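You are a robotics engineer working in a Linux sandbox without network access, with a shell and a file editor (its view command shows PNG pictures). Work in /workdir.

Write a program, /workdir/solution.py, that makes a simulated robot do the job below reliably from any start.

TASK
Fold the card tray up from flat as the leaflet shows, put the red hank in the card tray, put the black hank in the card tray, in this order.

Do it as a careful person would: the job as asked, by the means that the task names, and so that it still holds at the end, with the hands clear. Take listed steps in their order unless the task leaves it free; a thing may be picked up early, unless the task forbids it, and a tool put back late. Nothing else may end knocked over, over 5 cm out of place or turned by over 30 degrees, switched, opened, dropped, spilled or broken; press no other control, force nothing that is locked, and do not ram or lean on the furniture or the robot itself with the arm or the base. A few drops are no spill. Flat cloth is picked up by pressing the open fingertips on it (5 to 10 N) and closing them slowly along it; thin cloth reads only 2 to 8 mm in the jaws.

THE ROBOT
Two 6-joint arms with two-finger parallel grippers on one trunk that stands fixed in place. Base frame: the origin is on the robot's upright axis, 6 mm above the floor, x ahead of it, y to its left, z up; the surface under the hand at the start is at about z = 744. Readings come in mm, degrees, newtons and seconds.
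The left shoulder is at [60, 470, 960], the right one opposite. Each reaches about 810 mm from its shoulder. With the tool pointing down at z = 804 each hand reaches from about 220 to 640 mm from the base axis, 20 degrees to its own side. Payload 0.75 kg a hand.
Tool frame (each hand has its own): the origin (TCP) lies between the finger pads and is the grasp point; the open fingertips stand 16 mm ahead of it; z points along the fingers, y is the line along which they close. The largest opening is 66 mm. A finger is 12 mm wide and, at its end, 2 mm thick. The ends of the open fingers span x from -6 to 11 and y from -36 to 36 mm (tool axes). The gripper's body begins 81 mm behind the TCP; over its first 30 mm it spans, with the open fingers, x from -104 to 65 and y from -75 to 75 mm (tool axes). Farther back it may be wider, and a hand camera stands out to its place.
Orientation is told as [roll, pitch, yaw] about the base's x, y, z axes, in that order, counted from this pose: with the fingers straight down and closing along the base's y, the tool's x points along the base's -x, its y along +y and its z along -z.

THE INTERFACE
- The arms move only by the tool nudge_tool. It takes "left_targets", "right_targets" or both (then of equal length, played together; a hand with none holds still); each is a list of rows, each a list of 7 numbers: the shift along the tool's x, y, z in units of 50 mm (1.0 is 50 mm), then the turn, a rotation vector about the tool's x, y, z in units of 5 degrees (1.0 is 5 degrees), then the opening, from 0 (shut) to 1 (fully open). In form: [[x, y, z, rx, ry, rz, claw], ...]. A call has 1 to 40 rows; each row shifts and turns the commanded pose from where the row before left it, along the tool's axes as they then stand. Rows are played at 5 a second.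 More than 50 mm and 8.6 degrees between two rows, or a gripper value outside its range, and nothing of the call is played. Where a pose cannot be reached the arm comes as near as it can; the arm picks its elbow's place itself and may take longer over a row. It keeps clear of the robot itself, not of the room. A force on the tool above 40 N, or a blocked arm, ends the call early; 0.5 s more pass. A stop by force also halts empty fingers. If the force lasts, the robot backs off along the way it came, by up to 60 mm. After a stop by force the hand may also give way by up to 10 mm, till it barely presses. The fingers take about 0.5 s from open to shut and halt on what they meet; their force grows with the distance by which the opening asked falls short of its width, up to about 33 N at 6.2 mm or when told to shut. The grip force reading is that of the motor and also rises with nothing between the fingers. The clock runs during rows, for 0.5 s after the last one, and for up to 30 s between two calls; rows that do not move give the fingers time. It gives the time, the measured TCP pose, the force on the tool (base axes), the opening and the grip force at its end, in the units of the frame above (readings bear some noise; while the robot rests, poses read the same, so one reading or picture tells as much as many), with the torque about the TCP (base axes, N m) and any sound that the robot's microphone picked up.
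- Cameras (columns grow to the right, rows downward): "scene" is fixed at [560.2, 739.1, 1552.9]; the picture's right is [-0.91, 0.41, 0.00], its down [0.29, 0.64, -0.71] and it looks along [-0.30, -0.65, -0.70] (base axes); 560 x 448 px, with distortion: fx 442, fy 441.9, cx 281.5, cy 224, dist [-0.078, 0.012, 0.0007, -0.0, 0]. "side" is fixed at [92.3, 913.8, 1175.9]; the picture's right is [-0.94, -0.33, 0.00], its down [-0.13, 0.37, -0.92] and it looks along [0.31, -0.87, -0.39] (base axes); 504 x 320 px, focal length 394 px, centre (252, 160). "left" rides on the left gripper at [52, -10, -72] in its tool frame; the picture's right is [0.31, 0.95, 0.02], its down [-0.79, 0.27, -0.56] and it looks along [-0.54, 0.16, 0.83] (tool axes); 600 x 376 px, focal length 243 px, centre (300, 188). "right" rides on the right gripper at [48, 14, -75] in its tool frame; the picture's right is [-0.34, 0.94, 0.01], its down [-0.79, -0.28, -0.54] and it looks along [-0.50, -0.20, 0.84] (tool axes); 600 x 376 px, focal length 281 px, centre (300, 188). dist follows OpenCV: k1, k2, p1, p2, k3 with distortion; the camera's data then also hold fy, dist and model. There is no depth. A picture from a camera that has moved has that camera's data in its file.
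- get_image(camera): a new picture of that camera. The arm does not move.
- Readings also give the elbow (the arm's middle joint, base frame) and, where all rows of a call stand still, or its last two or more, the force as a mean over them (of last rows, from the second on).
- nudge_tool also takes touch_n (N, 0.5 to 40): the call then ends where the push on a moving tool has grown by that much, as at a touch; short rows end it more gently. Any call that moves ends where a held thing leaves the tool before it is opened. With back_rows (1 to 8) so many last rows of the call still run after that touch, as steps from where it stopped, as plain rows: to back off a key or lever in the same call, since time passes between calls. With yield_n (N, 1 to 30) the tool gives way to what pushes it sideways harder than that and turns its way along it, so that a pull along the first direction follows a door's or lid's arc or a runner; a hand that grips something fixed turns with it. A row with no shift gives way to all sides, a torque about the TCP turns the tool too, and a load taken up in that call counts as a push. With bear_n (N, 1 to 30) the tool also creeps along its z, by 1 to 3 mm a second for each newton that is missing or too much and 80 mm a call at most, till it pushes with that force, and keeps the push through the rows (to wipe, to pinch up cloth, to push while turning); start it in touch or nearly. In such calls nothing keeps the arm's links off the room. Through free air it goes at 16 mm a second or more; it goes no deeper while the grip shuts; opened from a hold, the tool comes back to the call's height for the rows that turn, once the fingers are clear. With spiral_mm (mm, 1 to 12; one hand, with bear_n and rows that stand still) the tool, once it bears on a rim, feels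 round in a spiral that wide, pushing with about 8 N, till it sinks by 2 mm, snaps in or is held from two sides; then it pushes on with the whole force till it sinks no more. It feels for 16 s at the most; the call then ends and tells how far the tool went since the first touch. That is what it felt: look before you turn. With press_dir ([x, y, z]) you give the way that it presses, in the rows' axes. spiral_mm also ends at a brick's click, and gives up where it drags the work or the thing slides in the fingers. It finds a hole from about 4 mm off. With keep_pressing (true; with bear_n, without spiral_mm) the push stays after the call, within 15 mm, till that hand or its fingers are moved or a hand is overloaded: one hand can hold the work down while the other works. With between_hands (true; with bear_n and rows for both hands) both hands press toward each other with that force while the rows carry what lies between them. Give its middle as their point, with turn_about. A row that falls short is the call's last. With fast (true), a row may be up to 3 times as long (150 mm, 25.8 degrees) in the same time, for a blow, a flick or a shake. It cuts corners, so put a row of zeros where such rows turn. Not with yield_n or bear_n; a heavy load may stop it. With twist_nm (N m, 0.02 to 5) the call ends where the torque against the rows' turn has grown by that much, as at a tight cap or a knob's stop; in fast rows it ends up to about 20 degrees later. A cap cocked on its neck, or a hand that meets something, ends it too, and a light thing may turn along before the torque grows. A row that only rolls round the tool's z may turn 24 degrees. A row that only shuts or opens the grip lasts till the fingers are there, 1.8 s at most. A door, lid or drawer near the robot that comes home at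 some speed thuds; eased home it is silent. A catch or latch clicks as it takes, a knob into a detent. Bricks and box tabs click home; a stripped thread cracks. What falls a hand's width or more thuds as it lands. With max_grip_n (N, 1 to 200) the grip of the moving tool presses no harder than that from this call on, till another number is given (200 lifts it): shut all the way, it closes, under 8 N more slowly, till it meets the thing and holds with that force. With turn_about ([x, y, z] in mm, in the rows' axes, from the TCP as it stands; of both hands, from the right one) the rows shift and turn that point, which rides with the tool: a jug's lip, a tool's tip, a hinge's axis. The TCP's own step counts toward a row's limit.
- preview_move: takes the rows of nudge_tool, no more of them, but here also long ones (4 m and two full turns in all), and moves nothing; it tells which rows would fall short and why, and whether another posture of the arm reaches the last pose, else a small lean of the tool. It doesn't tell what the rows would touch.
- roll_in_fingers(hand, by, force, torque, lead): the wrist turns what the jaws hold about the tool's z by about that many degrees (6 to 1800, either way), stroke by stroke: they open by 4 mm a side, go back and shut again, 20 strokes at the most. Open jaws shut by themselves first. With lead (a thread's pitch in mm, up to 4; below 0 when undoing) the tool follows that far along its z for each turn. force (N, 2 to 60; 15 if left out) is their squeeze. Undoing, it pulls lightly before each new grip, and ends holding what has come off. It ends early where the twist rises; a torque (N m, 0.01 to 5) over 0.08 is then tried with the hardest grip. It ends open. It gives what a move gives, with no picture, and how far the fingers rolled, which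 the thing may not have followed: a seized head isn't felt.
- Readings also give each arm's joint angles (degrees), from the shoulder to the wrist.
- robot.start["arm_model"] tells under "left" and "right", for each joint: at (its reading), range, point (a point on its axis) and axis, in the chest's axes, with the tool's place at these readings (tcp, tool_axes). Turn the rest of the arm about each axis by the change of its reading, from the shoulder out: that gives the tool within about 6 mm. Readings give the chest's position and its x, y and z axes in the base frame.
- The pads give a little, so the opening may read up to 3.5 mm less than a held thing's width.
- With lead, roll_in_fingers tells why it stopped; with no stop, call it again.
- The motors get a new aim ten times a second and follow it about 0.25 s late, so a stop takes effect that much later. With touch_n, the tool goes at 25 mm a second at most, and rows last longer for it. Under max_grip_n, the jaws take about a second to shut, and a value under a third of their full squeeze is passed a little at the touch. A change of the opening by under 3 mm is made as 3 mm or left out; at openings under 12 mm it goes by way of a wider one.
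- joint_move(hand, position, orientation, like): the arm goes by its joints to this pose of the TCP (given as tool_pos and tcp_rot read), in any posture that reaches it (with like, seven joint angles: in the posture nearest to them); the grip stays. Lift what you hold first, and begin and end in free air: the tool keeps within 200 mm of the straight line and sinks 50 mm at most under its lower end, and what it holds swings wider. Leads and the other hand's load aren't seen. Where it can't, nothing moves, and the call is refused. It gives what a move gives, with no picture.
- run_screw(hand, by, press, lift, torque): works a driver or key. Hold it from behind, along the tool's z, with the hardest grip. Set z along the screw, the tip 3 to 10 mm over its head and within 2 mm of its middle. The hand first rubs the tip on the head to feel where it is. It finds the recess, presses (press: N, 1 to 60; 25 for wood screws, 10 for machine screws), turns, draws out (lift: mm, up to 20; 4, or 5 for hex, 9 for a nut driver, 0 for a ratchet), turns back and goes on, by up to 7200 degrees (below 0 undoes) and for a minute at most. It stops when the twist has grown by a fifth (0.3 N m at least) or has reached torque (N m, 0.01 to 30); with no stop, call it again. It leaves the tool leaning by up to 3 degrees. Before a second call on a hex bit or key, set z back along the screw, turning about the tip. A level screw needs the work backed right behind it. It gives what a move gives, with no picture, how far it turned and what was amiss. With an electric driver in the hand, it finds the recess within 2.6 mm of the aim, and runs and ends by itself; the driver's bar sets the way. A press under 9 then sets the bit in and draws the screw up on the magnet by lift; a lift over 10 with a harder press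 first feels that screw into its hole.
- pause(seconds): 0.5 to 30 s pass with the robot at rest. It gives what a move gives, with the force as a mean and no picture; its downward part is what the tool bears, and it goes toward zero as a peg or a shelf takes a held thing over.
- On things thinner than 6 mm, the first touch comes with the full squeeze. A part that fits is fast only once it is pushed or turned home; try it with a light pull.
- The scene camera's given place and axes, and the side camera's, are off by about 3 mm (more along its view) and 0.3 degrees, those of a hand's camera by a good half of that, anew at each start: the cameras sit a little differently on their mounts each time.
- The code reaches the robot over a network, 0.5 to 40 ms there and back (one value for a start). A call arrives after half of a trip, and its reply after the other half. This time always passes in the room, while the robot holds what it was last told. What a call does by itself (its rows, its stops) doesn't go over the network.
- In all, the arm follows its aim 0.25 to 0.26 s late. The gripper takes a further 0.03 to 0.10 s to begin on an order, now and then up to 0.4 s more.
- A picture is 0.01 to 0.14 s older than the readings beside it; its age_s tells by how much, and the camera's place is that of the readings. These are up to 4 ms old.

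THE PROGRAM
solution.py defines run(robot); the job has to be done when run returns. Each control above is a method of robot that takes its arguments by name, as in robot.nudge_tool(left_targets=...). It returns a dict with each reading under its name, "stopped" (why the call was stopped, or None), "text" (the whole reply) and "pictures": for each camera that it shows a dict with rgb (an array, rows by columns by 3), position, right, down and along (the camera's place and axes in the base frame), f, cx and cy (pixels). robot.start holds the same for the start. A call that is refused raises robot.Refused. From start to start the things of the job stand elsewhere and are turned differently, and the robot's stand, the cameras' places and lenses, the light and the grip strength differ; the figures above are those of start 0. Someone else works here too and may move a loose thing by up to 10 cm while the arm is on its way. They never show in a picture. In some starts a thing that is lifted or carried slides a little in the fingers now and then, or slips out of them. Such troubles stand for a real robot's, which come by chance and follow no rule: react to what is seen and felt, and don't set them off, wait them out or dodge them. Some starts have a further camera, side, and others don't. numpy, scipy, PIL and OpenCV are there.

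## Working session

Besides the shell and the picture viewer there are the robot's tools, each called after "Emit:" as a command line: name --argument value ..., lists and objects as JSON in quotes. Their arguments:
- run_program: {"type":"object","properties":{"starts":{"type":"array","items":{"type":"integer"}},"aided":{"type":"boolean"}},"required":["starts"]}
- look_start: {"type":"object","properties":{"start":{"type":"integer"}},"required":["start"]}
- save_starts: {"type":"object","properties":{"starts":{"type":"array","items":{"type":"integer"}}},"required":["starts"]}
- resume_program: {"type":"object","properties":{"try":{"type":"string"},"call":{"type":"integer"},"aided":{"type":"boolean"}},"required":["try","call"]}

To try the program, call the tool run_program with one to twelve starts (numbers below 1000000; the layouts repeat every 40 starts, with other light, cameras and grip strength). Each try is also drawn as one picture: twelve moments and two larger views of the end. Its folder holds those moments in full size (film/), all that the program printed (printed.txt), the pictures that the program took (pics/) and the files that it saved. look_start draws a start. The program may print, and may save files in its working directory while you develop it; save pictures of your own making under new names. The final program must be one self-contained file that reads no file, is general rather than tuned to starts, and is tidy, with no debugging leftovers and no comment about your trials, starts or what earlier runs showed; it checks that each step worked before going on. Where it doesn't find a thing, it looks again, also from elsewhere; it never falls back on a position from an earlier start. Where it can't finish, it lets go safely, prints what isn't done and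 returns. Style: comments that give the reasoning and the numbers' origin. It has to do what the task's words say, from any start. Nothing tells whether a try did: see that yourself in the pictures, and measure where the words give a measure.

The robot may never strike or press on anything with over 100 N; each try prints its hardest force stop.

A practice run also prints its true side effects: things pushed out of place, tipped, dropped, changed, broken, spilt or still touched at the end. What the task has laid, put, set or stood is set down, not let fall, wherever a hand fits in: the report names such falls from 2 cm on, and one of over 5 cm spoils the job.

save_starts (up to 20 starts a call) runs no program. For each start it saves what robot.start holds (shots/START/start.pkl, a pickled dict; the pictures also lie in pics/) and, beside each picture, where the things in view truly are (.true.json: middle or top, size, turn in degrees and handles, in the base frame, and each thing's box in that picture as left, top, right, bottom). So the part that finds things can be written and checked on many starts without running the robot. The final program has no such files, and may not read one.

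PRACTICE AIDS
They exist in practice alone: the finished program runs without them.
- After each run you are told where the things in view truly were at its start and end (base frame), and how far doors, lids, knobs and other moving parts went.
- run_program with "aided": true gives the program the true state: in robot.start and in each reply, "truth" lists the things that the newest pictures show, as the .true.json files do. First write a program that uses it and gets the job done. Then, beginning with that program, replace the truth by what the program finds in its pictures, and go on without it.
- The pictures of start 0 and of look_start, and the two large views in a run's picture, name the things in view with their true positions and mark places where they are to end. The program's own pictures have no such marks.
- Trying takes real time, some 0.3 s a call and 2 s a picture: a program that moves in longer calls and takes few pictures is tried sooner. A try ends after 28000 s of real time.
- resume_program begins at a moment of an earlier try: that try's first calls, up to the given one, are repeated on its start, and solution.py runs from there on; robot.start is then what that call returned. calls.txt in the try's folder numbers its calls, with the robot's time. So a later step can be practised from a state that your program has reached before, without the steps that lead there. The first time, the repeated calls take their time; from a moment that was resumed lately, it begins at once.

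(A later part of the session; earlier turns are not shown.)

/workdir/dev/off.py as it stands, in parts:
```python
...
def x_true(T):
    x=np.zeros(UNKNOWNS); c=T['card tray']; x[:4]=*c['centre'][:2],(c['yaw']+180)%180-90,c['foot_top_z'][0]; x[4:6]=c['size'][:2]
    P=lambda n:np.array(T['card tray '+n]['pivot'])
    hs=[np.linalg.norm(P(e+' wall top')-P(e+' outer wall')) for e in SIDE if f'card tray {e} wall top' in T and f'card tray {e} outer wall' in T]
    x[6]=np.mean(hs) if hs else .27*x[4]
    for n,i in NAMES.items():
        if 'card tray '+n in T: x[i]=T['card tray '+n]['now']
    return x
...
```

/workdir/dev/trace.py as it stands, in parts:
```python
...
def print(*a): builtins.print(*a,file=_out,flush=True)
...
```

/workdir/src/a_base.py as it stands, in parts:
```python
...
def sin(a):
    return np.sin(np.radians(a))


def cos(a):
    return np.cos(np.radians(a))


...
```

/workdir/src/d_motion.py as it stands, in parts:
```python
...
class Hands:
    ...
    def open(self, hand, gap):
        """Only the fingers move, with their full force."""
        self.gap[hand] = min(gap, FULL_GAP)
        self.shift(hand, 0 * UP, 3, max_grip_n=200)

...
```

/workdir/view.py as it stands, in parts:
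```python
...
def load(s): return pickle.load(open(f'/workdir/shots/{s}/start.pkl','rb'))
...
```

```bash
cd /workdir && for r in 053_start24 053_start7 053_start16 051_start2; do echo "#### $r"; grep -m1 -A1 '== survey' runs/$r/out.txt | tail -1 | cut -c1-70;  awk '/== close_end/{c++} /== pack/{c=99} c>=1 && c<=2' runs/$r/out.txt | grep -E 'squee|tucki\[8[689] 1|click|close_end|^look' | sed -E 's/^(look [0-9]+ \[[^]]*\]).*(Ro[0-9]+ Rt[0-9]+ Ri[0-9]+)  TRUE/\1 \2 TRUE/' | grep -vE '^look.*lf.*TRUE' | cut -c1-170; done
```

```text
#### 053_start24
spot 31 red ('[256 288]', 96) ('[251 288 760]', 98.0, 0)
== close_end[-1] call 529 t=798 real=913
 569 r tucki[86 125 28 1] e[-1 2 1] [9 -93 45] f[-4 -2 7] g31.7 F86 B86 lf83 lb83 rf92 rb90 Rt98 Ri14
 570 r tucki[88 145 30 1] e[-0 0 1] [10 -95 37] f[-5 -3 7] g25.9 F87 Rt99 Ri40
 571 r tucki[89 150 44 1] e[1 -1 -3] [11 -93 19] f[-3 -2 5] g30.2 rf91 Ri52 |386,1 y11
 572 r squee[20 24] e[1 -1 -3] [11 -96 17] f[9 6 -2] g24.6 rf90 Rt98 Ri61
 573 r squee[22 19] e[-4 -1 -4] [6 -98 18] f[7 7 -6] g22.5 Ro89 Rt96 Ri65 |384,0 y10
 574 r squee[24 14] e[-3 -1 -0] [6 -102 24] f[-4 -0 -9] g15.6 F86 Rt76 Ri95 |385,-1 y10 t1
 575 r squee[25 10] e[-0 -0 -1] [9 -103 24] f[1 2 -7] g10.9 Ro90 Rt70 Ri107 |386,1 y11 t1
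 576 r squee[25 0] e[0 -1 -0] [10 -104 25] f[-1 1 -7] g8.3 Ri110 |387,1 y11 t1
 577 r squee[25 0] e[0 -1 -0] [10 -104 25] f[2 1 -8] g8.3 
 578 r squee[25 0] e[-0 -1 -0] [10 -104 25] f[1 1 -7] g8.8 
 579 r squee[21 0] e[1 -1 4] [11 -103 25] f[2 0 -6] g8.8 
 580 r squee[17 0] e[2 -1 2] [12 -103 19] f[-2 -3 9] g8.8 Rt73 Ri107 |387,1 y11
 581 r squee[13 0] e[2 -1 6] [12 -103 19] f[-0 -2 8] g8.8 Rt75 Ri105 |388,1 y11
 584 r squee[76 24] e[3 -2 -4] [13 -97 72] f[0 1 -2] g23.8 Rt77 Ri102
look 589 [0.97] Ro89 Rt52 Ri48 TRUE F86 B86 lf83 lb83 rf90 rb90 Lo43 Lt1 Li1 Ro90 Rt77 Ri102 |388,2 y11
== close_end[-1] call 589 t=877 real=1012
look 594 [0.96] Ro88 Rt53 Ri48 TRUE F86 B86 lf83 lb83 rf90 rb90 Lo43 Lt1 Li1 Ro90 Rt77 Ri102 |388,2 y11
   >> 595 ['heard: click, click']
 601 r tucki[86 125 28 1] e[1 -1 -0] [10 -96 44] f[-2 -1 1] g29.9 
 602 r tucki[88 145 30 1] e[1 -2 -0] [10 -97 36] f[-3 -3 1] g26.0 
 603 r tucki[89 150 44 1] e[-2 -2 -2] [8 -94 21] f[-1 -2 1] g32.0 
 604 r squee[20 24] e[-1 -2 1] [9 -98 21] f[1 -1 -1] g24.1 
 605 r squee[22 19] e[2 -2 0] [12 -100 22] f[1 -0 0] g19.2 Rt93
 606 r squee[24 14] e[2 -2 -2] [12 -103 22] f[6 1 -1] g13.9 
 607 r squee[25 10] e[0 -2 -1] [10 -104 24] f[4 0 -2] g10.1 
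 608 r squee[25 0] e[0 -2 -1] [10 -105 24] f[5 -1 -0] g8.8 Ri88
 609 r squee[25 0] e[1 -1 1] [11 -104 26] f[4 -1 -6] g8.8 |389,2 y12 t1
 610 r squee[25 0] e[1 -1 1] [11 -104 26] f[4 -1 -6] g8.8 |389,3 y12 t1
 611 r squee[21 0] e[3 -0 5] [13 -103 26] f[3 -3 -4] g8.8 B88 |389,4 y12 t1
 612 r squee[17 0] e[2 -0 7] [12 -103 24] f[-1 -7 14] g8.8 |389,4 y12
 613 r squee[13 0] e[4 -0 5] [14 -103 18] f[-3 -8 20] g9.1 
 616 r squee[76 24] e[5 -4 2] [15 -99 78] f[1 0 -3] g23.8 Rt91
look 621 [0.97] Ro89 Rt52 Ri52 TRUE F88 B88 lf84 lb84 rf90 rb90 Lo43 Lt1 Li1 Ro90 Rt91 Ri88 |389,4 y12
#### 053_start7
spot 31 red ('[374 412]', 174) ('[370 412 757]', 176.0, 0)
== close_end[-1] call 337 t=546 real=638
 377 r tucki[86 125 28 1] e[-1 2 -0] [9 -101 51] f[-3 1 5] g31.3 F85 B85 rf89 rb89 Rt88 Ri31
 379 r tucki[88 145 30 1] e[-1 2 4] [9 -102 47] f[-2 -1 -0] g26.8 F86 B86 lf83 lb83 rb90 Lo45 Ro88 Rt94 Ri41
 380 r tucki[89 150 51 1] e[1 1 5] [12 -98 28] f[-3 -2 5] g32.8 rf90 Ro89 Rt98 Ri49 |328,37 y2
 381 r squee[20 24] e[1 1 -2] [11 -102 18] f[3 6 5] g25.3 lf84 lb84 Ri63
 382 r squee[22 19] e[-2 2 -3] [8 -104 19] f[3 7 -8] g22.5 Rt93 Ri69 |326,36 y1
 383 r squee[24 14] e[-5 0 -4] [5 -108 20] f[3 9 -9] g15.1 lf83 Rt74 Ri99 |325,35 y0
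 384 r squee[25 10] e[-5 -0 -1] [5 -111 24] f[-1 4 -7] g10.7 Ro90 Rt69 Ri109 |324,35 y0
 385 r squee[25 0] e[-1 1 1] [9 -110 26] f[-4 3 -4] g8.2 Rt70 Ri110 |326,36 y1
 386 r squee[25 0] e[-0 0 -1] [9 -111 24] f[1 6 5] g8.2 |327,36 y1
 387 r squee[25 0] e[-1 0 -0] [9 -111 25] f[-3 2 -7] g8.8 
 388 r squee[21 0] e[-0 1 3] [10 -110 25] f[-3 -1 2] g8.8 
   >> 389 ['heard: click, click']
 389 r squee[17 0] e[0 1 6] [10 -110 23] f[-7 -3 11] g9.0 F87 B87 lf84 Rt80 Ri100
 392 r squee[83 24] e[0 -0 2] [10 -104 84] f[0 -0 -2] g24.0 
look 397 [0.97] Ro90 Rt92 Ri88 TRUE F87 B87 lf84 lb84 rf90 rb90 Lo45 Lt1 Li1 Ro90 Rt80 Ri99 |327,36 y1
look 404 [0.96] Ro89 Rt89 Ri89 TRUE F87 B87 lf84 lb84 rf90 rb90 Lo45 Lt1 Li1 Ro90 Rt80 Ri99 |327,36 y1
== close_end[1] call 408 t=652 real=762
look 413 [0.99] Ro89 Rt89 Ri89 TRUE F87 B87 lf84 lb84 rf90 rb90 Lo45 Lt1 Li1 Ro90 Rt83 Ri96 |327,36 y1
look 421 [0.97] Ro89 Rt89 Ri89 TRUE F87 B87 lf84 lb84 rf90 rb90 Lo45 Lt1 Li1 Ro90 Rt83 Ri96 |327,36 y1
 428 l tucki[86 125 28 1] e[-3 -3 2] [7 101 53] f[-6 2 7] g31.2 Lt92 Li27
 429 l tucki[88 145 30 1] e[1 1 -1] [11 105 42] f[-4 -0 6] g26.3 lf90 lb90 Lo89 Lt98 Li50
 430 l tucki[89 150 51 1] e[4 3 -1] [14 102 22] f[-2 0 3] g35.9 Li56
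 431 l squee[20 24] e[3 -1 0] [13 102 20] f[4 -6 2] g24.8 Li63
 432 l squee[22 19] e[-4 1 -2] [6 107 20] f[5 -7 -5] g20.8 Lt86 Li79 |323,39 y3
 433 l squee[24 14] e[-3 0 -2] [7 109 22] f[-3 -0 -8] g15.4 Lt74 Li99 |324,39 y3
 434 l squee[25 10] e[-1 0 -2] [9 111 23] f[-1 -3 -7] g11.0 Lo90 Lt70 Li108 |325,39 y2
 435 l squee[25 0] e[-1 1 -2] [9 112 23] f[0 -5 -5] g8.5 Li110
 436 l squee[25 0] e[-1 1 -2] [9 112 23] f[2 -7 -8] g8.5 
 437 l squee[25 0] e[-1 1 -1] [9 112 24] f[1 -4 -10] g8.4 
 438 l squee[21 0] e[-1 1 2] [9 112 23] f[-4 -0 -2] g8.4 
 439 l squee[17 0] e[-0 1 6] [9 112 23] f[-10 8 18] g8.5 
   >> 440 ['heard: click, click']
 440 l squee[13 0] e[5 1 -0] [14 112 13] f[-4 5 11] g9.2 F89 B89 Lt80 Li100
 443 l squee[83 24] e[7 1 3] [17 105 86] f[1 -0 -2] g24.0 
look 448 [0.98] Ro89 Rt89 Ri89 TRUE F89 B89 lf90 lb90 rf90 rb90 Lo90 Lt80 Li99 Ro90 Rt83 Ri96 |325,39 y2
look 455 [0.99] Ro89 Rt89 Ri89 TRUE F89 B89 lf90 lb90 rf90 rb90 Lo90 Lt80 Li99 Ro90 Rt83 Ri96 |325,38 y2
#### 053_start16
spot 31 red ('[290 379]', 174) ('[291 380 761]', 173.0, 0)
== close_end[-1] call 391 t=627 real=734
 421 r tucki[86 125 28 1] e[-2 2 1] [8 -94 51] f[-4 -2 6] g31.5 F86 B86 rf90 rb90 Lo43 Rt97 Ri16
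 423 r tucki[88 145 30 1] e[-0 0 4] [10 -96 45] f[-2 -2 1] g24.9 lf83 lb83 Ri39
 424 r tucki[89 150 49 1] e[3 0 2] [13 -91 24] f[-2 -1 2] g33.9 Ro90 Rt98 Ri49
 425 r squee[20 24] e[-1 1 -4] [9 -95 16] f[3 3 3] g24.6 Ro89 Ri63
 426 r squee[22 19] e[-4 -0 -4] [6 -99 18] f[1 5 -8] g20.1 Rt84 Ri83 |339,20 y3
 427 r squee[24 14] e[-4 -0 -4] [6 -102 21] f[-0 2 -8] g14.7 Rt73 Ri100
 429 r squee[25 10] e[-3 -0 -3] [7 -104 22] f[-1 -0 2] g8.1 Ro90 Rt70 Ri110 |340,20 y3
 430 r squee[25 0] e[-1 -0 -2] [9 -104 23] f[-3 -5 -8] g8.1 
 431 r squee[25 0] e[-1 0 -2] [9 -103 23] f[-2 -2 -9] g8.1 Ri111 |341,20 y4
 432 r squee[25 0] e[-1 0 -1] [9 -103 24] f[-3 -2 -9] g8.7 Rt69 |341,20 y4 t1
 433 r squee[21 0] e[-0 0 1] [10 -103 22] f[-3 -2 3] g8.7 Rt70 Ri110 |341,21 y4
 434 r squee[17 0] e[0 1 4] [10 -103 21] f[-4 -3 9] g9.0 Rt77 Ri103
   >> 435 ['heard: click, click']
 435 r squee[13 0] e[2 1 -0] [12 -103 13] f[-3 -2 8] g9.3 F87 B87 lf84 lb84 Rt80 Ri100
 438 r squee[81 24] e[2 1 3] [12 -95 84] f[-1 1 -3] g24.3 
look 443 [0.97] Ro90 Rt88 Ri88 TRUE F87 B87 lf84 lb84 rf90 rb90 Lo43 Lt1 Li1 Ro90 Rt80 Ri99 |341,21 y4
look 450 [0.85] Ro89 Rt89 Ri89 TRUE F87 B87 lf84 lb84 rf90 rb90 Lo43 Lt1 Li1 Ro90 Rt80 Ri99 |341,21 y4
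== close_end[1] call 454 t=728 real=846
look 459 [0.84] Ro89 Rt89 Ri89 TRUE F87 B87 lf84 lb84 rf90 rb90 Lo43 Lt1 Li1 Ro90 Rt84 Ri96 |341,21 y4
look 467 [0.82] Ro89 Rt89 Ri89 TRUE F87 B87 lf84 lb84 rf90 rb90 Lo43 Lt1 Li1 Ro90 Rt84 Ri96 |341,21 y4
 474 l tucki[86 125 28 1] e[-3 -3 2] [7 93 51] f[-6 2 8] g30.9 Lo86 Lt89 Li29
 475 l tucki[88 145 30 1] e[1 -1 -2] [11 96 39] f[-4 -0 5] g27.0 lf90 lb90 Lo89 Lt98 Li50
 476 l tucki[89 150 49 1] e[5 3 -0] [15 94 23] f[-2 0 4] g34.2 Li56
 477 l squee[20 24] e[3 -2 -2] [13 94 18] f[6 -9 5] g24.9 Li63
 478 l squee[22 19] e[-7 2 -1] [3 101 21] f[3 -9 -5] g19.8 Lt83 Li84 |336,25 y7
 479 l squee[24 14] e[-4 0 -2] [6 101 22] f[-5 0 -2] g14.7 Lt73 Li99 |338,24 y6
 480 l squee[25 10] e[4 1 2] [14 105 27] f[2 -6 -4] g10.8 F87 B87 Lo90 Lt79 Li101 |339,24 y5
 481 l squee[25 0] e[4 1 2] [14 105 27] f[3 -3 2] g8.4 F88 Lt80 Li100 |339,25 y6
 482 l squee[25 0] e[4 2 2] [14 105 27] f[1 -1 7] g8.4 
   >> 483 ['heard: click, click']
 483 l squee[25 0] e[4 1 1] [14 105 26] f[2 1 12] g9.0 F89 B89
 486 l squee[81 24] e[4 -1 3] [14 95 84] f[0 -0 -2] g24.3 Lt81 Li98
look 491 [0.91] Ro89 Rt89 Ri89 TRUE F89 B89 lf90 lb90 rf90 rb90 Lo90 Lt81 Li98 Ro90 Rt84 Ri96 |339,25 y6
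look 498 [0.96] Ro89 Rt89 Ri89 TRUE F89 B89 lf90 lb90 rf90 rb90 Lo90 Lt81 Li98 Ro90 Rt84 Ri96 |339,25 y6
#### 051_start2
spot 33 red ('[574 310]', 88) ('[568 321 757]', 88.0, 0)
== close_end[-1] call 336 t=539 real=625
 366 r tucki[86 125 28 1] e[-2 3 0] [8 -86 43] f[-4 -3 6] g31.4 F86 B86 lb83 rf90 rb90 Lo44 Rt98 Ri16
 367 r tucki[88 145 30 1] e[-1 1 1] [9 -88 36] f[-2 -2 6] g25.6 lf84 lb84 Ri41
 368 r tucki[89 150 43 1] e[-0 -1 -3] [10 -87 19] f[-3 -1 4] g29.8 Ro89 Ri55
 369 r squee[20 24] e[-0 -0 -2] [10 -89 18] f[2 7 2] g24.6 Ri62
 370 r squee[22 19] e[-3 1 -2] [8 -90 20] f[6 14 -2] g21.8 Rt97 Ri63 |408,18 y-8
 371 r squee[24 14] e[-4 1 -2] [6 -93 22] f[-2 2 -9] g17.0 Rt81 Ri86 |407,17 y-8
 372 r squee[25 10] e[-4 0 -4] [6 -95 21] f[3 9 -8] g13.4 Rt73 Ri100 |407,16 y-8
 373 r squee[25 0] e[-4 -1 -3] [6 -98 22] f[0 7 -10] g8.6 Ro90 Rt70 Ri110
 374 r squee[25 0] e[-0 1 3] [9 -96 28] f[-1 6 -9] g8.6 |409,17 y-7 t2
 375 r squee[25 0] e[2 1 3] [12 -95 28] f[1 8 -7] g8.6 |410,17 y-7 t2
 376 r squee[21 0] e[2 0 3] [12 -96 24] f[-2 4 -6] g8.6 |410,17 y-7 t1
 377 r squee[17 0] e[3 -0 5] [13 -96 22] f[-4 -0 9] g8.6 Rt71 Ri109 |410,17 y-7
   >> 378 ['heard: click, click']
 378 r squee[13 0] e[3 -0 4] [13 -96 17] f[-3 -0 12] g9.0 Rt80 Ri100
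 381 r squee[75 24] e[2 4 2] [12 -85 76] f[0 1 -2] g24.6 F88 lf85 lb85 Rt81
look 386 [0.97] Ro88 Rt83 Ri88 TRUE F88 B88 lf85 lb85 rf90 rb90 Lo44 Lt1 Li1 Ro90 Rt81 Ri99 |410,17 y-7
look 393 [0.96] Ro89 Rt89 Ri89 TRUE F88 B88 lf85 lb85 rf90 rb90 Lo44 Lt1 Li1 Ro90 Rt81 Ri99 |410,17 y-7
== close_end[1] call 397 t=634 real=738
look 402 [0.95] Ro89 Rt89 Ri89 TRUE F88 B88 lf85 lb85 rf90 rb90 Lo44 Lt1 Li1 Ro90 Rt84 Ri96 |410,17 y-7
look 410 [0.97] Ro89 Rt89 Ri89 TRUE F88 B88 lf85 lb85 rf90 rb90 Lo44 Lt1 Li1 Ro90 Rt84 Ri95 |410,17 y-7
 417 l tucki[86 125 28 1] e[-1 -4 1] [9 84 43] f[-6 2 6] g31.4 lf89 lb89 Lo87 Lt94 Li24
 418 l tucki[88 145 30 1] e[1 -1 1] [11 87 36] f[-5 0 5] g25.3 lf90 lb90 Lo88 Lt98 Li44
 419 l tucki[89 150 43 1] e[3 4 0] [13 90 22] f[-4 1 4] g32.3 Lo89 Li57
 420 l squee[20 24] e[1 -0 -1] [12 88 19] f[-1 -2 2] g24.0 Li61 |409,17 y-6
 421 l squee[22 19] e[-0 -3 -5] [10 88 17] f[4 -7 1] g22.7 Li62 |408,17 y-6
 422 l squee[24 14] e[-6 -1 -5] [4 93 19] f[6 -9 -8] g17.6 Lt80 Li87 |405,20 y-4
 423 l squee[25 10] e[-6 -0 -2] [3 96 23] f[-6 -2 -6] g12.2 Lo90 Lt70 Li106 |405,20 y-4 t1
 424 l squee[25 0] e[-2 -1 -1] [8 95 24] f[-3 -4 -6] g8.6 Lt71 Li110 |407,19 y-5 t1
 425 l squee[25 0] e[-1 -1 -1] [9 95 24] f[3 -9 -9] g8.6 Li109 |408,19 y-5 t1
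 426 l squee[25 0] e[-1 -1 -1] [8 95 24] f[-2 -5 -10] g9.0 |408,19 y-5 t2
 427 l squee[21 0] e[1 -1 5] [11 94 26] f[-3 -5 -6] g9.3 |409,18 y-6 t2
 428 l squee[17 0] e[2 -1 3] [12 95 20] f[-3 -5 2] g9.0 Lt72 Li108 |409,18 y-6
   >> 429 ['heard: click, click']
 429 l squee[13 0] e[3 -1 5] [13 95 18] f[-2 -5 11] g9.3 Lt80 Li100 Rt85 Ri94 |410,17 y-6
 432 l squee[75 24] e[3 -3 5] [13 85 80] f[1 -0 -2] g24.3 |409,17 y-6
look 437 [0.99] Ro89 Rt89 Ri89 TRUE F88 B88 lf90 lb90 rf90 rb90 Lo90 Lt80 Li99 Ro90 Rt85 Ri94 |409,17 y-6
look 444 [0.99] Ro89 Rt89 Ri89 TRUE F89 B89 lf90 lb90 rf90 rb90 Lo90 Lt80 Li99 Ro90 Rt85 Ri94 |409,17 y-6
```

```bash
cd /workdir && for r in 053_start13 053_start24 053_start7 053_start16 051_start2 051_start3 048_start0; do echo "#### $r" $(grep -m1 '^    \[' runs/$r/out.txt | cut -c1-60);  awk '/== close_end/{c++} /== pack/{c=99} c==1' runs/$r/out.txt | grep -E 'tucki|right\[' | cut -c1-170; awk '/== close_end/{c++} c==1' runs/$r/out.txt | grep -B1 -m1 tucki | head -1 | sed 's/.*TRUE/before:/'; done
```

```text
#### 053_start13 [387.0, 13.8, -7.9, 745.9, 221.9, 143.3, 62.2] [2.3, 0.2
 348 r right[1 25] e[0 -0 -3] [83 -45 48] f[0 0 1] g29.9 
 349 r right[1 0] e[4 -2 -3] [63 -48 47] f[5 5 -2] g30.2 B87 lb84 rb84
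 350 r right[1 0] e[3 -3 -1] [61 -48 49] f[5 6 -3] g30.2 B88 lb85 rb86
 352 r right[1 14] e[-7 6 6] [65 -39 56] f[-3 -5 1] g29.9 B85 lb82 rb82
 358 r tucki[34 -56 70] e[0 -1 -0] [10 -254 63] f[1 -0 1] g60.5 
 359 r tucki[91 45] e[3 -1 0] [13 -105 86] f[-2 -5 2] g60.2 F82 B80 rf99 rb97 Ro91 Rt26 Ri14
 360 r tucki[89 65 41] e[3 2 3] [13 -96 76] f[-2 -4 2] g60.5 Rt42
 361 r tucki[85 80 38 1] e[-1 -0 -0] [9 -96 63] f[1 0 5] g51.4 rf91 rb94 Ro90 Rt59 Ri13
 362 r tucki[85 95 34 1] e[-1 3 2] [9 -94 60] f[-1 -2 4] g43.7 F83 B81 rf92 rb96 Ro89 Rt71
 363 r tucki[85 110 30 1] e[-1 5 4] [9 -94 57] f[-1 -1 7] g37.3 B82 rf93 Ro90 Rt70 Ri25
 364 r tucki[86 125 28 1] e[-0 -1 -3] [10 -102 48] f[-2 -2 7] g31.1 rf89 rb90 Ro88 Rt69 Ri64
 365 r tucki[88 145 30 1] e[-1 -0 -0] [9 -101 42] f[-2 -0 6] g26.8 B83 rb89 Rt70 Ri78
 366 r tucki[89 150 50 1] e[0 -2 -3] [10 -98 20] f[-2 -2 3] g34.2 Rt68 Ri87
before: F85 B83 lf82 lb81 rf82 rb81 Lo44 Lt1 Li1 Ro45 Rt1 Ri1 |391,24 y-10
#### 053_start24 [407.8, -30.6, 43.5, 748.2, 211.6, 148.7, 56.2] [-0.8, -
 543 r right[-1 17] e[-2 -1 -2] [-80 -47 42] f[0 0 1] g29.8 
 544 r right[-1 0] e[-0 2 0] [-61 -43 44] f[-4 -2 1] g30.2 F90 lf88 rf88
 545 r right[-1 0] e[1 2 -1] [-60 -43 44] f[1 3 -2] g30.2 F92 lf89 rf89
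 547 r right[-1 14] e[4 -2 2] [-72 -47 47] f[2 2 -2] g29.8 F85 lf82 rf83
 553 r right[1 23] e[-1 1 -0] [82 -44 44] f[-1 0 1] g29.8 
 554 r right[1 0] e[3 -2 -3] [63 -47 41] f[8 5 -2] g30.2 B89 lb86 rb86
 555 r right[1 0] e[4 3 2] [65 -42 46] f[6 4 -2] g29.8 B88 lb85 rb85
 557 r right[1 14] e[1 2 4] [75 -44 48] f[-5 -3 0] g29.8 B86 lb83 rb84
 563 r tucki[34 -56 64] e[-3 1 -1] [7 -238 55] f[-1 -0 0] g60.1 
 564 r tucki[91 45] e[4 -6 3] [14 -106 83] f[-4 -4 2] g59.8 F83 B84 lf81 lb81 rf91 rb92 Ro91 Rt23 Ri14
 565 r tucki[89 65 41] e[2 -2 1] [12 -95 68] f[2 -1 4] g60.1 Rt44
 566 r tucki[85 80 38 1] e[-2 4 0] [8 -87 57] f[3 -0 4] g51.6 rf92 rb90 Ro90 Rt60 Ri13
 567 r tucki[85 95 34 1] e[-2 2 1] [8 -89 53] f[-3 -3 4] g43.8 F84 rf93 rb91 Rt72 Ri12
 568 r tucki[85 110 30 1] e[-1 3 1] [9 -91 49] f[-2 -3 5] g36.3 F85 B85 lb82 Lo43 Rt86
 569 r tucki[86 125 28 1] e[-1 2 1] [9 -93 45] f[-4 -2 7] g31.7 F86 B86 lf83 lb83 rf92 rb90 Rt98 Ri14
 570 r tucki[88 145 30 1] e[-0 0 1] [10 -95 37] f[-5 -3 7] g25.9 F87 Rt99 Ri40
 571 r tucki[89 150 44 1] e[1 -1 -3] [11 -93 19] f[-3 -2 5] g30.2 rf91 Ri52 |386,1 y11
before: F85 B86 lf82 lb83 rf83 rb84 Lo44 Lt1 Li1 Ro47 Rt1 Ri1 |385,1 y11
#### 053_start7 [318.0, 37.0, 6.8, 747.1, 228.8, 151.1, 62.9] [0.5, -0.1
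 351 r right[-1 18] e[2 -1 1] [-78 -46 52] f[1 1 1] g29.9 
 352 r right[-1 0] e[-5 2 0] [-67 -43 51] f[-2 -3 1] g30.0 F86 lf84 rf83
 353 r right[-1 0] e[-2 1 -0] [-64 -44 50] f[0 1 2] g30.1 F89 lf86 rf86
 355 r right[-1 14] e[6 -4 1] [-70 -49 52] f[1 3 -2] g29.9 F85 lf82 rf82
 361 r right[1 22] e[-2 1 -1] [82 -44 50] f[-0 1 2] g29.9 
 362 r right[1 0] e[4 -2 -2] [66 -47 49] f[5 5 -2] g30.1 B88 lb85 rb85 Lo46 Ro45
 363 r right[1 0] e[1 -2 -2] [63 -47 49] f[6 6 -3] g30.2 B90 lb88 rb87
 365 r right[1 14] e[-4 5 5] [72 -40 56] f[-5 -4 0] g29.9 B85 lb83 rb83
 371 r tucki[31 -59 71] e[-1 1 -1] [9 -261 57] f[2 -1 2] g59.9 
 372 r tucki[91 45] e[3 -1 -0] [14 -110 86] f[-4 -4 2] g59.7 F82 B82 lb81 rf95 rb95 Ro91 Rt26 Ri13
 373 r tucki[89 65 41] e[3 0 3] [13 -101 78] f[-1 -2 3] g60.0 Rt40
 374 r tucki[85 80 38 1] e[-2 1 2] [9 -99 65] f[3 1 5] g51.1 B83 rf92 rb92 Ro90 Rt56 Ri12
 375 r tucki[85 95 34 1] e[-2 3 2] [8 -97 60] f[-2 -1 4] g44.0 rb91 Ro88 Rt72
 376 r tucki[85 110 30 1] e[-1 3 2] [9 -100 56] f[-2 0 7] g36.8 F84 B84 lb82 rb90 Ro87 Rt82 Ri17
 377 r tucki[86 125 28 1] e[-1 2 -0] [9 -101 51] f[-3 1 5] g31.3 F85 B85 rf89 rb89 Rt88 Ri31
 379 r tucki[88 145 30 1] e[-1 2 4] [9 -102 47] f[-2 -1 -0] g26.8 F86 B86 lf83 lb83 rb90 Lo45 Ro88 Rt94 Ri41
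 380 r tucki[89 150 51 1] e[1 1 5] [12 -98 28] f[-3 -2 5] g32.8 rf90 Ro89 Rt98 Ri49 |328,37 y2
before: F85 B85 lf82 lb83 rf82 rb83 Lo46 Lt1 Li1 Ro45 Rt1 Ri1 |327,37 y2
#### 053_start16 [318.4, 68.1, 28.3, 748.2, 213.3, 149.2, 61.1] [-0.0, -0
 405 r right[1 24] e[-0 3 -2] [84 -42 48] f[1 -1 2] g29.7 
 406 r right[1 0] e[5 -4 -3] [66 -49 46] f[5 4 -3] g30.0 B87 lb84 rb84
 407 r right[1 0] e[3 -3 1] [64 -48 50] f[-1 -2 -2] g30.0 B89 lb86 rb86
 409 r right[1 14] e[-6 5 2] [69 -40 51] f[-4 -4 1] g29.7 B85 lb82 rb82
 415 r tucki[32 -58 69] e[1 1 0] [11 -248 59] f[2 -1 2] g60.0 
 416 r tucki[91 45] e[4 -4 2] [14 -104 87] f[-2 -4 2] g60.0 F83 B82 lf81 rf93 rb92 Ro91 Rt23 Ri14
 417 r tucki[89 65 41] e[4 1 4] [14 -92 76] f[-0 -3 3] g60.3 rf96 rb95 Rt40
 418 r tucki[85 80 38 1] e[-2 3 0] [8 -88 62] f[2 1 4] g51.0 rf91 rb93 Ro90 Rt57 Ri13
 419 r tucki[85 95 34 1] e[-3 4 2] [7 -88 58] f[-2 -2 4] g43.5 F84 B83 rf92 Rt70 Ri12
 420 r tucki[85 110 30 1] e[-2 1 -0] [8 -93 52] f[-2 -1 4] g36.6 F85 B85 lf82 rf89 rb91 Ro88 Rt89
 421 r tucki[86 125 28 1] e[-2 2 1] [8 -94 51] f[-4 -2 6] g31.5 F86 B86 rf90 rb90 Lo43 Rt97 Ri16
 423 r tucki[88 145 30 1] e[-0 0 4] [10 -96 45] f[-2 -2 1] g24.9 lf83 lb83 Ri39
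 424 r tucki[89 150 49 1] e[3 0 2] [13 -91 24] f[-2 -1 2] g33.9 Ro90 Rt98 Ri49
before: F85 B85 lf82 lb82 rf83 rb82 Lo44 Lt1 Li1 Ro45 Rt1 Ri1 |341,21 y4
#### 051_start2 [448.9, 6.6, -11.5, 744.1, 198.8, 153.5, 54.7] [0.9, 0.2
 350 r right[1 23] e[0 -1 0] [86 -46 43] f[-1 -1 1] g30.4 
 351 r right[1 0] e[4 -3 -3] [67 -48 40] f[5 7 -3] g30.7 B88 lb85 rb85 Ro46
 352 r right[1 0] e[2 -3 -3] [66 -48 40] f[6 5 -2] g30.7 B90 lb87 rb87
 354 r right[1 14] e[-7 6 7] [70 -39 50] f[-3 -5 0] g30.4 B86 lb84 rb84
 360 r tucki[35 -55 63] e[-0 0 -2] [10 -229 53] f[1 -1 2] g60.5 
 361 r tucki[91 45] e[6 0 1] [16 -93 79] f[-2 -4 1] g59.8 F82 B84 lb81 rf93 rb94 Ro91 Rt27 Ri14
 362 r tucki[89 65 41] e[4 -1 4] [14 -88 70] f[1 -0 4] g60.8 Rt40 Ri13
 363 r tucki[85 80 38 1] e[-2 1 0] [8 -82 55] f[3 -0 6] g51.2 rb90 Ro90 Rt58 Ri12
 364 r tucki[85 95 34 1] e[-3 3 2] [8 -82 52] f[-2 -2 4] g44.2 F83 lb82 rf94 rb91 Rt69
 365 r tucki[85 110 30 1] e[-2 2 0] [8 -85 47] f[-0 -1 4] g36.8 F85 B85 rf91 rb89 Ro88 Rt88
 366 r tucki[86 125 28 1] e[-2 3 0] [8 -86 43] f[-4 -3 6] g31.4 F86 B86 lb83 rf90 rb90 Lo44 Rt98 Ri16
 367 r tucki[88 145 30 1] e[-1 1 1] [9 -88 36] f[-2 -2 6] g25.6 lf84 lb84 Ri41
 368 r tucki[89 150 43 1] e[-0 -1 -3] [10 -87 19] f[-3 -1 4] g29.8 Ro89 Ri55
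before: F84 B86 lf83 lb83 rf82 rb84 Lo45 Lt1 Li1 Ro46 Rt1 Ri1 |408,18 y-7
#### 051_start3 [494.7, -16.4, 1.9, 754.3, 196.6, 151.8, 62.6] [0.0, -0.
 435 r right[-1 18] e[0 1 1] [-80 -44 52] f[1 1 1] g30.4 
 436 r right[-1 0] e[-3 1 1] [-66 -44 52] f[-4 -4 0] g30.7 B86 lb84 rb83 Lo45
 437 r right[-1 0] e[2 1 1] [-61 -44 52] f[-2 -1 3] g31.0 B91 lb88 rb88
 439 r right[-1 14] e[1 -4 -3] [-75 -49 48] f[4 4 -2] g30.4 B84 lb83 rb82
 445 r right[1 26] e[-1 4 0] [88 -41 51] f[2 1 1] g30.4 
 446 r right[1 0] e[1 0 -3] [63 -45 47] f[9 6 -2] g31.0 F92 lf89 rf89
 447 r right[1 0] e[1 -1 -1] [63 -46 50] f[8 5 -3] g30.7 
 449 r right[1 14] e[-3 2 6] [74 -43 57] f[-6 -4 -0] g30.4 F85 lf82 rf82 |446,-29 y2
 455 r tucki[32 -58 71] e[-1 3 2] [9 -240 61] f[1 0 1] g60.5 
 456 r tucki[91 45] e[5 -8 2] [16 -100 89] f[-5 -5 2] g60.1 F82 B82 lf96 lb96 rf81 Lo91 Lt19 Li13
 457 r tucki[89 65 41] e[4 -2 3] [15 -87 77] f[-1 -3 2] g60.5 Lt40
 458 r tucki[85 80 38 1] e[-4 4 -0] [6 -79 63] f[2 -0 4] g51.1 lf94 lb94 Lt60 Li12
 459 r tucki[85 95 34 1] e[-5 5 1] [5 -79 59] f[-4 -3 6] g44.0 F83 B83 lf95 lb95 Lt72 Li13
 460 r tucki[85 110 30 1] e[-4 6 0] [6 -81 55] f[-7 -2 8] g37.2 F84 B84 lf96 lb96 Lt78 Li22
 461 r tucki[86 125 28 1] e[-3 1 -2] [7 -87 48] f[-8 -3 6] g24.2 F86 B86 lf91 lb91 rf83 rb83 Lo90 Lt98 Li32 Ro42
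 462 r tucki[88 145 30 1] e[0 1 4] [10 -87 46] f[-8 -2 7] g26.4 lf90 lb90 Lo89 Li36
 463 r tucki[89 150 51 1] e[6 -3 -2] [16 -86 21] f[-2 -0 3] g36.0 Li54
before: F85 B84 lf82 lb83 rf82 rb82 Lo45 Lt1 Li1 Ro43 Rt1 Ri1 |446,-29 y2
#### 048_start0 [454.8, -6.4, -7.3, 744.4, 203.9, 141.6, 56.0] [-1.3, -0
 308 r right[-1 17] e[-0 -0 0] [-75 -45 44] f[1 1 2] g29.4 
 309 r right[-1 0] e[-4 3 -1] [-62 -42 43] f[-3 -3 0] g29.7 F86 lf83 rf83 Ro45
 310 r right[-1 0] e[-2 0 -1] [-59 -45 43] f[1 4 -2] g29.7 F88 lf85 rf85
 312 r right[-1 14] e[7 -3 1] [-65 -48 45] f[3 4 -2] g29.4 F86 lf83 rf83
 316 r right[1 23] e[-1 1 -1] [79 -44 43] f[-1 -1 2] g29.4 
 317 r right[1 0] e[3 -2 -2] [60 -47 42] f[7 5 -3] g29.7 B88 lb85 rb85
 318 r right[1 0] e[1 -2 -1] [58 -47 43] f[6 5 -3] g29.7 B90 lb87 rb87
 320 r right[1 14] e[-3 5 4] [68 -40 48] f[-4 -5 1] g29.4 B85 lb82 rb82
 324 r tucki[32 -58 64] e[-1 1 0] [8 -236 53] f[2 -0 2] g60.5 
 325 r tucki[91 45] e[5 -4 1] [15 -100 81] f[-3 -4 3] g60.2 F83 B82 lf82 lb81 rf92 rb92 Ro91 Rt24 Ri14
 326 r tucki[89 65 41] e[4 0 2] [14 -89 69] f[0 -4 3] g60.5 rf93 Rt43
 327 r tucki[85 80 38 1] e[-3 3 1] [7 -83 58] f[2 0 4] g51.0 rf92 rb93 Rt58 Ri13
 328 r tucki[85 95 34 1] e[-4 3 -0] [6 -84 51] f[-4 -2 4] g44.0 F84 B83 rf91 rb94 Rt73 Ri12
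 329 r tucki[85 110 30 1] e[-3 2 -0] [7 -87 47] f[-3 -3 4] g37.0 F85 B85 lb82 rb93 Ro90 Rt87
 330 r tucki[86 125 28 1] e[-3 2 0] [7 -89 45] f[-5 -3 7] g30.8 F86 B86 lf83 lb83 rf90 rb91 Lo44 Ro89 Rt98 Ri16
 331 r tucki[88 145 30 1] e[-0 1 1] [10 -91 37] f[-4 -1 6] g26.2 Lo43 Rt99 Ri39
 332 r tucki[89 150 44 1] e[2 -3 -2] [12 -91 21] f[-3 -2 4] g29.4 rb90 Rt98 Ri54
before: F86 B85 lf83 lb82 rf83 rb82 Lo45 Lt1 Li1 Ro45 Rt1 Ri1 |403,-6 y-1
```

```bash
cd /workdir
cat > tmp/sz.py <<'E'
exec(open('/workdir/dev/off.py').read())
import json
o=[]
for s in range(40):
    T={}
    for f in glob.glob(f'/workdir/shots/{s}/pics/*.true.json'):
        J=json.load(open(f))
        for t in (J if isinstance(J,list) else J.get('things',J)): T[t['name']]=t
    x=x_true(T); L,W,H=x[4:7]
    a=(0.47*W-26)*cos(7)-(H-4)*sin(7); b=(H-4)*cos(7)+(0.47*W-26)*sin(7)
    o.append((round(a/b,3),s,x[:7].round(0).tolist(),'side' in load(s)['pictures']))
for r in sorted(o): print(*r)
E
python tmp/sz.py
```

```text
0.529 33 [377.0, -31.0, -30.0, 741.0, 223.0, 143.0, 63.0] True
0.548 5 [386.0, 10.0, -21.0, 754.0, 223.0, 140.0, 59.0] True
0.555 22 [353.0, -31.0, -13.0, 749.0, 216.0, 146.0, 63.0] True
0.559 6 [424.0, -84.0, 2.0, 740.0, 230.0, 138.0, 57.0] True
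0.561 13 [390.0, 18.0, -7.0, 743.0, 222.0, 145.0, 61.0] True
0.564 31 [402.0, 26.0, -10.0, 753.0, 235.0, 140.0, 58.0] True
0.566 28 [359.0, -20.0, -10.0, 749.0, 229.0, 144.0, 60.0] True
0.57 12 [413.0, -61.0, -23.0, 756.0, 232.0, 132.0, 52.0] True
0.576 39 [400.0, 46.0, -17.0, 743.0, 217.0, 139.0, 56.0] True
0.587 14 [437.0, -59.0, 5.0, 744.0, 227.0, 151.0, 63.0] True
0.6 8 [434.0, -30.0, -8.0, 741.0, 223.0, 141.0, 56.0] True
0.604 7 [314.0, 37.0, 7.0, 745.0, 227.0, 153.0, 62.0] True
0.605 29 [335.0, -168.0, -36.0, 747.0, 200.0, 136.0, 52.0] True
0.607 27 [420.0, 13.0, -18.0, 751.0, 204.0, 138.0, 53.0] True
0.61 3 [500.0, -20.0, 2.0, 754.0, 197.0, 154.0, 63.0] True
0.614 16 [320.0, 69.0, 29.0, 748.0, 213.0, 151.0, 60.0] True
0.615 11 [404.0, -43.0, -5.0, 753.0, 206.0, 150.0, 60.0] True
0.618 0 [456.0, -8.0, -8.0, 744.0, 203.0, 144.0, 56.0] True
0.62 1 [444.0, -141.0, 25.0, 754.0, 211.0, 138.0, 52.0] True
0.62 4 [372.0, -37.0, -15.0, 740.0, 209.0, 156.0, 63.0] True
0.622 25 [431.0, -123.0, 20.0, 757.0, 203.0, 147.0, 57.0] True
0.628 21 [367.0, 19.0, 3.0, 745.0, 233.0, 142.0, 54.0] True
0.628 36 [393.0, 21.0, 6.0, 746.0, 219.0, 151.0, 59.0] True
0.634 26 [422.0, -76.0, 27.0, 753.0, 211.0, 146.0, 56.0] True
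0.643 34 [448.0, 27.0, 1.0, 743.0, 217.0, 150.0, 58.0] True
0.65 30 [387.0, -97.0, 17.0, 744.0, 205.0, 151.0, 58.0] True
0.658 10 [447.0, -6.0, 12.0, 743.0, 216.0, 148.0, 55.0] True
0.659 15 [398.0, -43.0, 9.0, 751.0, 238.0, 157.0, 60.0] True
0.665 24 [406.0, -26.0, 44.0, 747.0, 211.0, 150.0, 56.0] True
0.668 17 [344.0, -8.0, 40.0, 754.0, 237.0, 154.0, 58.0] True
0.671 35 [401.0, -117.0, 11.0, 742.0, 217.0, 155.0, 58.0] True
0.684 20 [374.0, 26.0, 11.0, 754.0, 212.0, 157.0, 58.0] True
0.688 23 [385.0, -21.0, 4.0, 756.0, 234.0, 147.0, 53.0] True
0.692 38 [468.0, -5.0, -11.0, 747.0, 206.0, 149.0, 53.0] True
0.705 37 [484.0, -21.0, -4.0, 753.0, 197.0, 152.0, 54.0] True
0.706 9 [413.0, -55.0, 3.0, 757.0, 236.0, 154.0, 55.0] True
0.71 32 [341.0, 25.0, 22.0, 745.0, 238.0, 156.0, 56.0] True
0.714 19 [354.0, -110.0, 8.0, 747.0, 198.0, 154.0, 55.0] True
0.73 2 [451.0, 11.0, -11.0, 744.0, 199.0, 156.0, 55.0] True
0.742 18 [347.0, -134.0, 10.0, 751.0, 205.0, 154.0, 53.0] True
```

```bash
cd /workdir && grep ^look runs/053_start37/out.txt | cut -c1-150 | sed -n 6,12p; grep ^look runs/053_start24/out.txt | cut -c1-150 | sed -n 1,32p; python dev/show2.py 053_start37:116oc 053_start37:117oc 053_start37:118oc 053_start37:119oc
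```

```text
look 102 [0.97] [505 -16 -9] F32  TRUE F33 |498,-18 y-9
look 119 [0.97] [506 -16 -10] F108 lf-5 rf-6  TRUE F83 lf-1 rf-1 |500,-17 y-10
look 126 [0.9] [505 -16 -10] F108 lf-5 rf-7  TRUE F83 lf-1 rf-1 |500,-17 y-10
look 136 [0.99] [506 -16 -10] F107 lf-6 rf-7  TRUE F83 lf-1 rf-1 |500,-17 y-10
look 142 [0.9] [505 -16 -10] F106 lf-5 rf-7  TRUE F83 lf-1 rf-1 |500,-17 y-10
look 152 [0.99] [506 -15 -10] F106 lf-7 rf-7  TRUE F73 lf-1 rf-1 |500,-17 y-10
look 158 [0.89] [505 -16 -10] F105 lf-6 rf-7  TRUE F73 lf-1 rf-1 |500,-17 y-10
look 36 [0.99] [408 -30 44]   TRUE |406,-26 y44
look 44 [0.97] [408 -31 44]   TRUE |406,-26 y44
look 59 [0.97] [408 -31 44]   TRUE |406,-26 y44
look 74 [0.97] [408 -32 44]   TRUE |406,-27 y44
look 88 [0.97] [408 -32 44]   TRUE |406,-27 y44
look 112 [0.97] [408 -31 44] F19  TRUE F21 |406,-27 y44
look 132 [0.96] [408 -32 44] F33  TRUE F34 |406,-28 y44
look 139 [0.99] [408 -31 44] F33  TRUE F34 |406,-27 y44
look 147 [0.95] [408 -31 44] F33  TRUE F34 |406,-27 y44
look 163 [0.96] [407 -32 44] F87 lf-5 rf-6  TRUE F84 lf-5 rf-5 |406,-27 y44
look 170 [0.99] [407 -32 44] F84 lf-6 rf-6  TRUE F84 lf-5 rf-5 |406,-27 y44
look 178 [0.98] [380 -6 13] F83 lf-6 rf-6  TRUE F81 lf-5 rf-5 rb1 Ro1 |379,-1 y13
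look 183 [0.98] [380 -6 13] F83 lf-6 rf-7  TRUE F81 lf-5 rf-5 rb1 Ro1 |379,-1 y13
look 191 [0.94] [380 -5 13] F83 lf-6 rf-6  TRUE F81 lf-5 rf-5 rb1 Ro1 |379,-1 y13
look 209 [0.93] [381 -5 13] F82 B8 lf-7 rf-7  TRUE F81 B12 lf-5 rf-5 rb1 Ro1 |379,-1 y13
look 230 [0.7, 0.7] [380 -6 13] F82 B-11 lf-6 rf-5  TRUE F81 B38 lf-5 rf-5 rb1 Ro1 |379,-1 y13
look 241 [0.67, 0.67] [380 -7 13] F81 B-9 lf-6 rf-4  TRUE F81 B41 lf-5 rf-5 rb1 |379,-2 y14
look 252 [0.71, 0.71] [380 -7 13] F81 B-11 lf-6 rf-4  TRUE F81 B42 lf-5 rf-5 rb1 |380,-2 y14
look 263 [0.72, 0.72] [381 -8 14] F81 B-13 lf-5 rf-4  TRUE F81 B43 lf-5 rf-5 rb1 |380,-2 y14
look 280 [0.98] [381 -9 15] F80 B46 lf-6 rf-5  TRUE F81 B47 lf-5 rf-5 rb1 |380,-4 y15
look 285 [0.99] [381 -8 15] F80 B47 lf-5 rf-5  TRUE F81 B47 lf-5 rf-5 rb1 |380,-4 y15
look 293 [0.97] [381 -8 15] F82 B46 lf-6 rf-5  TRUE F81 B47 lf-5 rf-5 rb1 |380,-4 y15
look 309 [0.77] [381 -9 15] F82 B-11 lf-6 lb-6 rf-5 rb-6  TRUE F81 B86 lf-5 lb-10 rf-5 rb-10 |380,-4 y15
look 315 [0.82] [381 -9 15] F81 B-12 lf-6 lb-5 rf-5 rb-7  TRUE F81 B86 lf-5 lb-10 rf-5 rb-10 |380,-4 y15
look 323 [0.72, 0.72] [381 -9 15] F82 B-14 lf-6 lb-4 rf-5 rb-7  TRUE F81 B86 lf-5 lb-10 rf-5 rb-10 |380,-4 y15
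look 334 [0.96] [382 -10 15] F82 B84 lf-6 lb-10 rf-5 rb-10  TRUE F81 B86 lf-5 lb-10 rf-5 rb-10 |381,-5 y15
look 341 [0.97] [382 -10 15] F82 B85 lf-6 lb-10 rf-5 rb-12  TRUE F81 B86 lf-5 lb-10 rf-5 rb-10 |381,-5 y15
look 349 [0.98] [382 -10 15] F82 B84 lf-6 lb-10 rf-5 rb-11  TRUE F81 B86 lf-5 lb-10 rf-5 rb-10 |381,-5 y15
look 363 [0.98] [382 -10 15] F82 B85 lf-6 lb-10 rf-5 rb-12  TRUE F81 B86 lf-5 lb-10 rf-5 rb-10 |381,-5 y15
look 370 [0.99] [383 -10 15] F80 B86 lf-5 lb-11 rf-5 rb-12  TRUE F81 B86 lf-5 lb-10 rf-5 rb-10 |381,-5 y15
look 378 [0.99] [392 -22 13] F80 B85 lf-5 lb-10 rf-5 rb-12  TRUE F80 B85 lf-5 lb-10 rf-5 rb-10 |391,-17 y14
look 383 [0.99] [392 -22 13] F80 B85 lf-5 lb-11 rf-6 rb-12  TRUE F80 B85 lf-5 lb-10 rf-5 rb-10 |391,-17 y14
```

View /workdir/tmp/s.png

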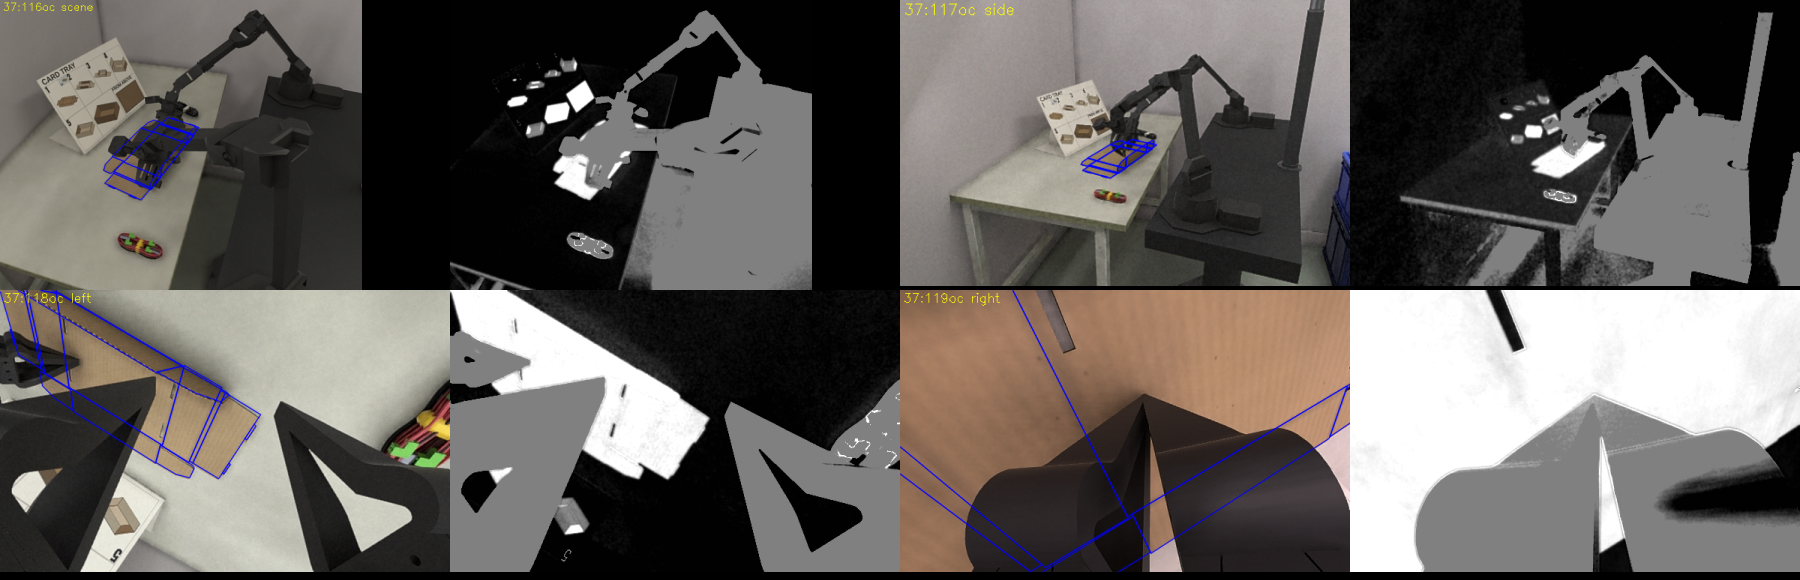

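```bash
cd /workdir && python dev/show2.py 053_start24:229oc 053_start24:230oc 053_start24:308oc 053_start24:309oc 053_start24:227o 053_start24:228o 053_start24:306o 053_start24:307o
```

```text
(no output)
```

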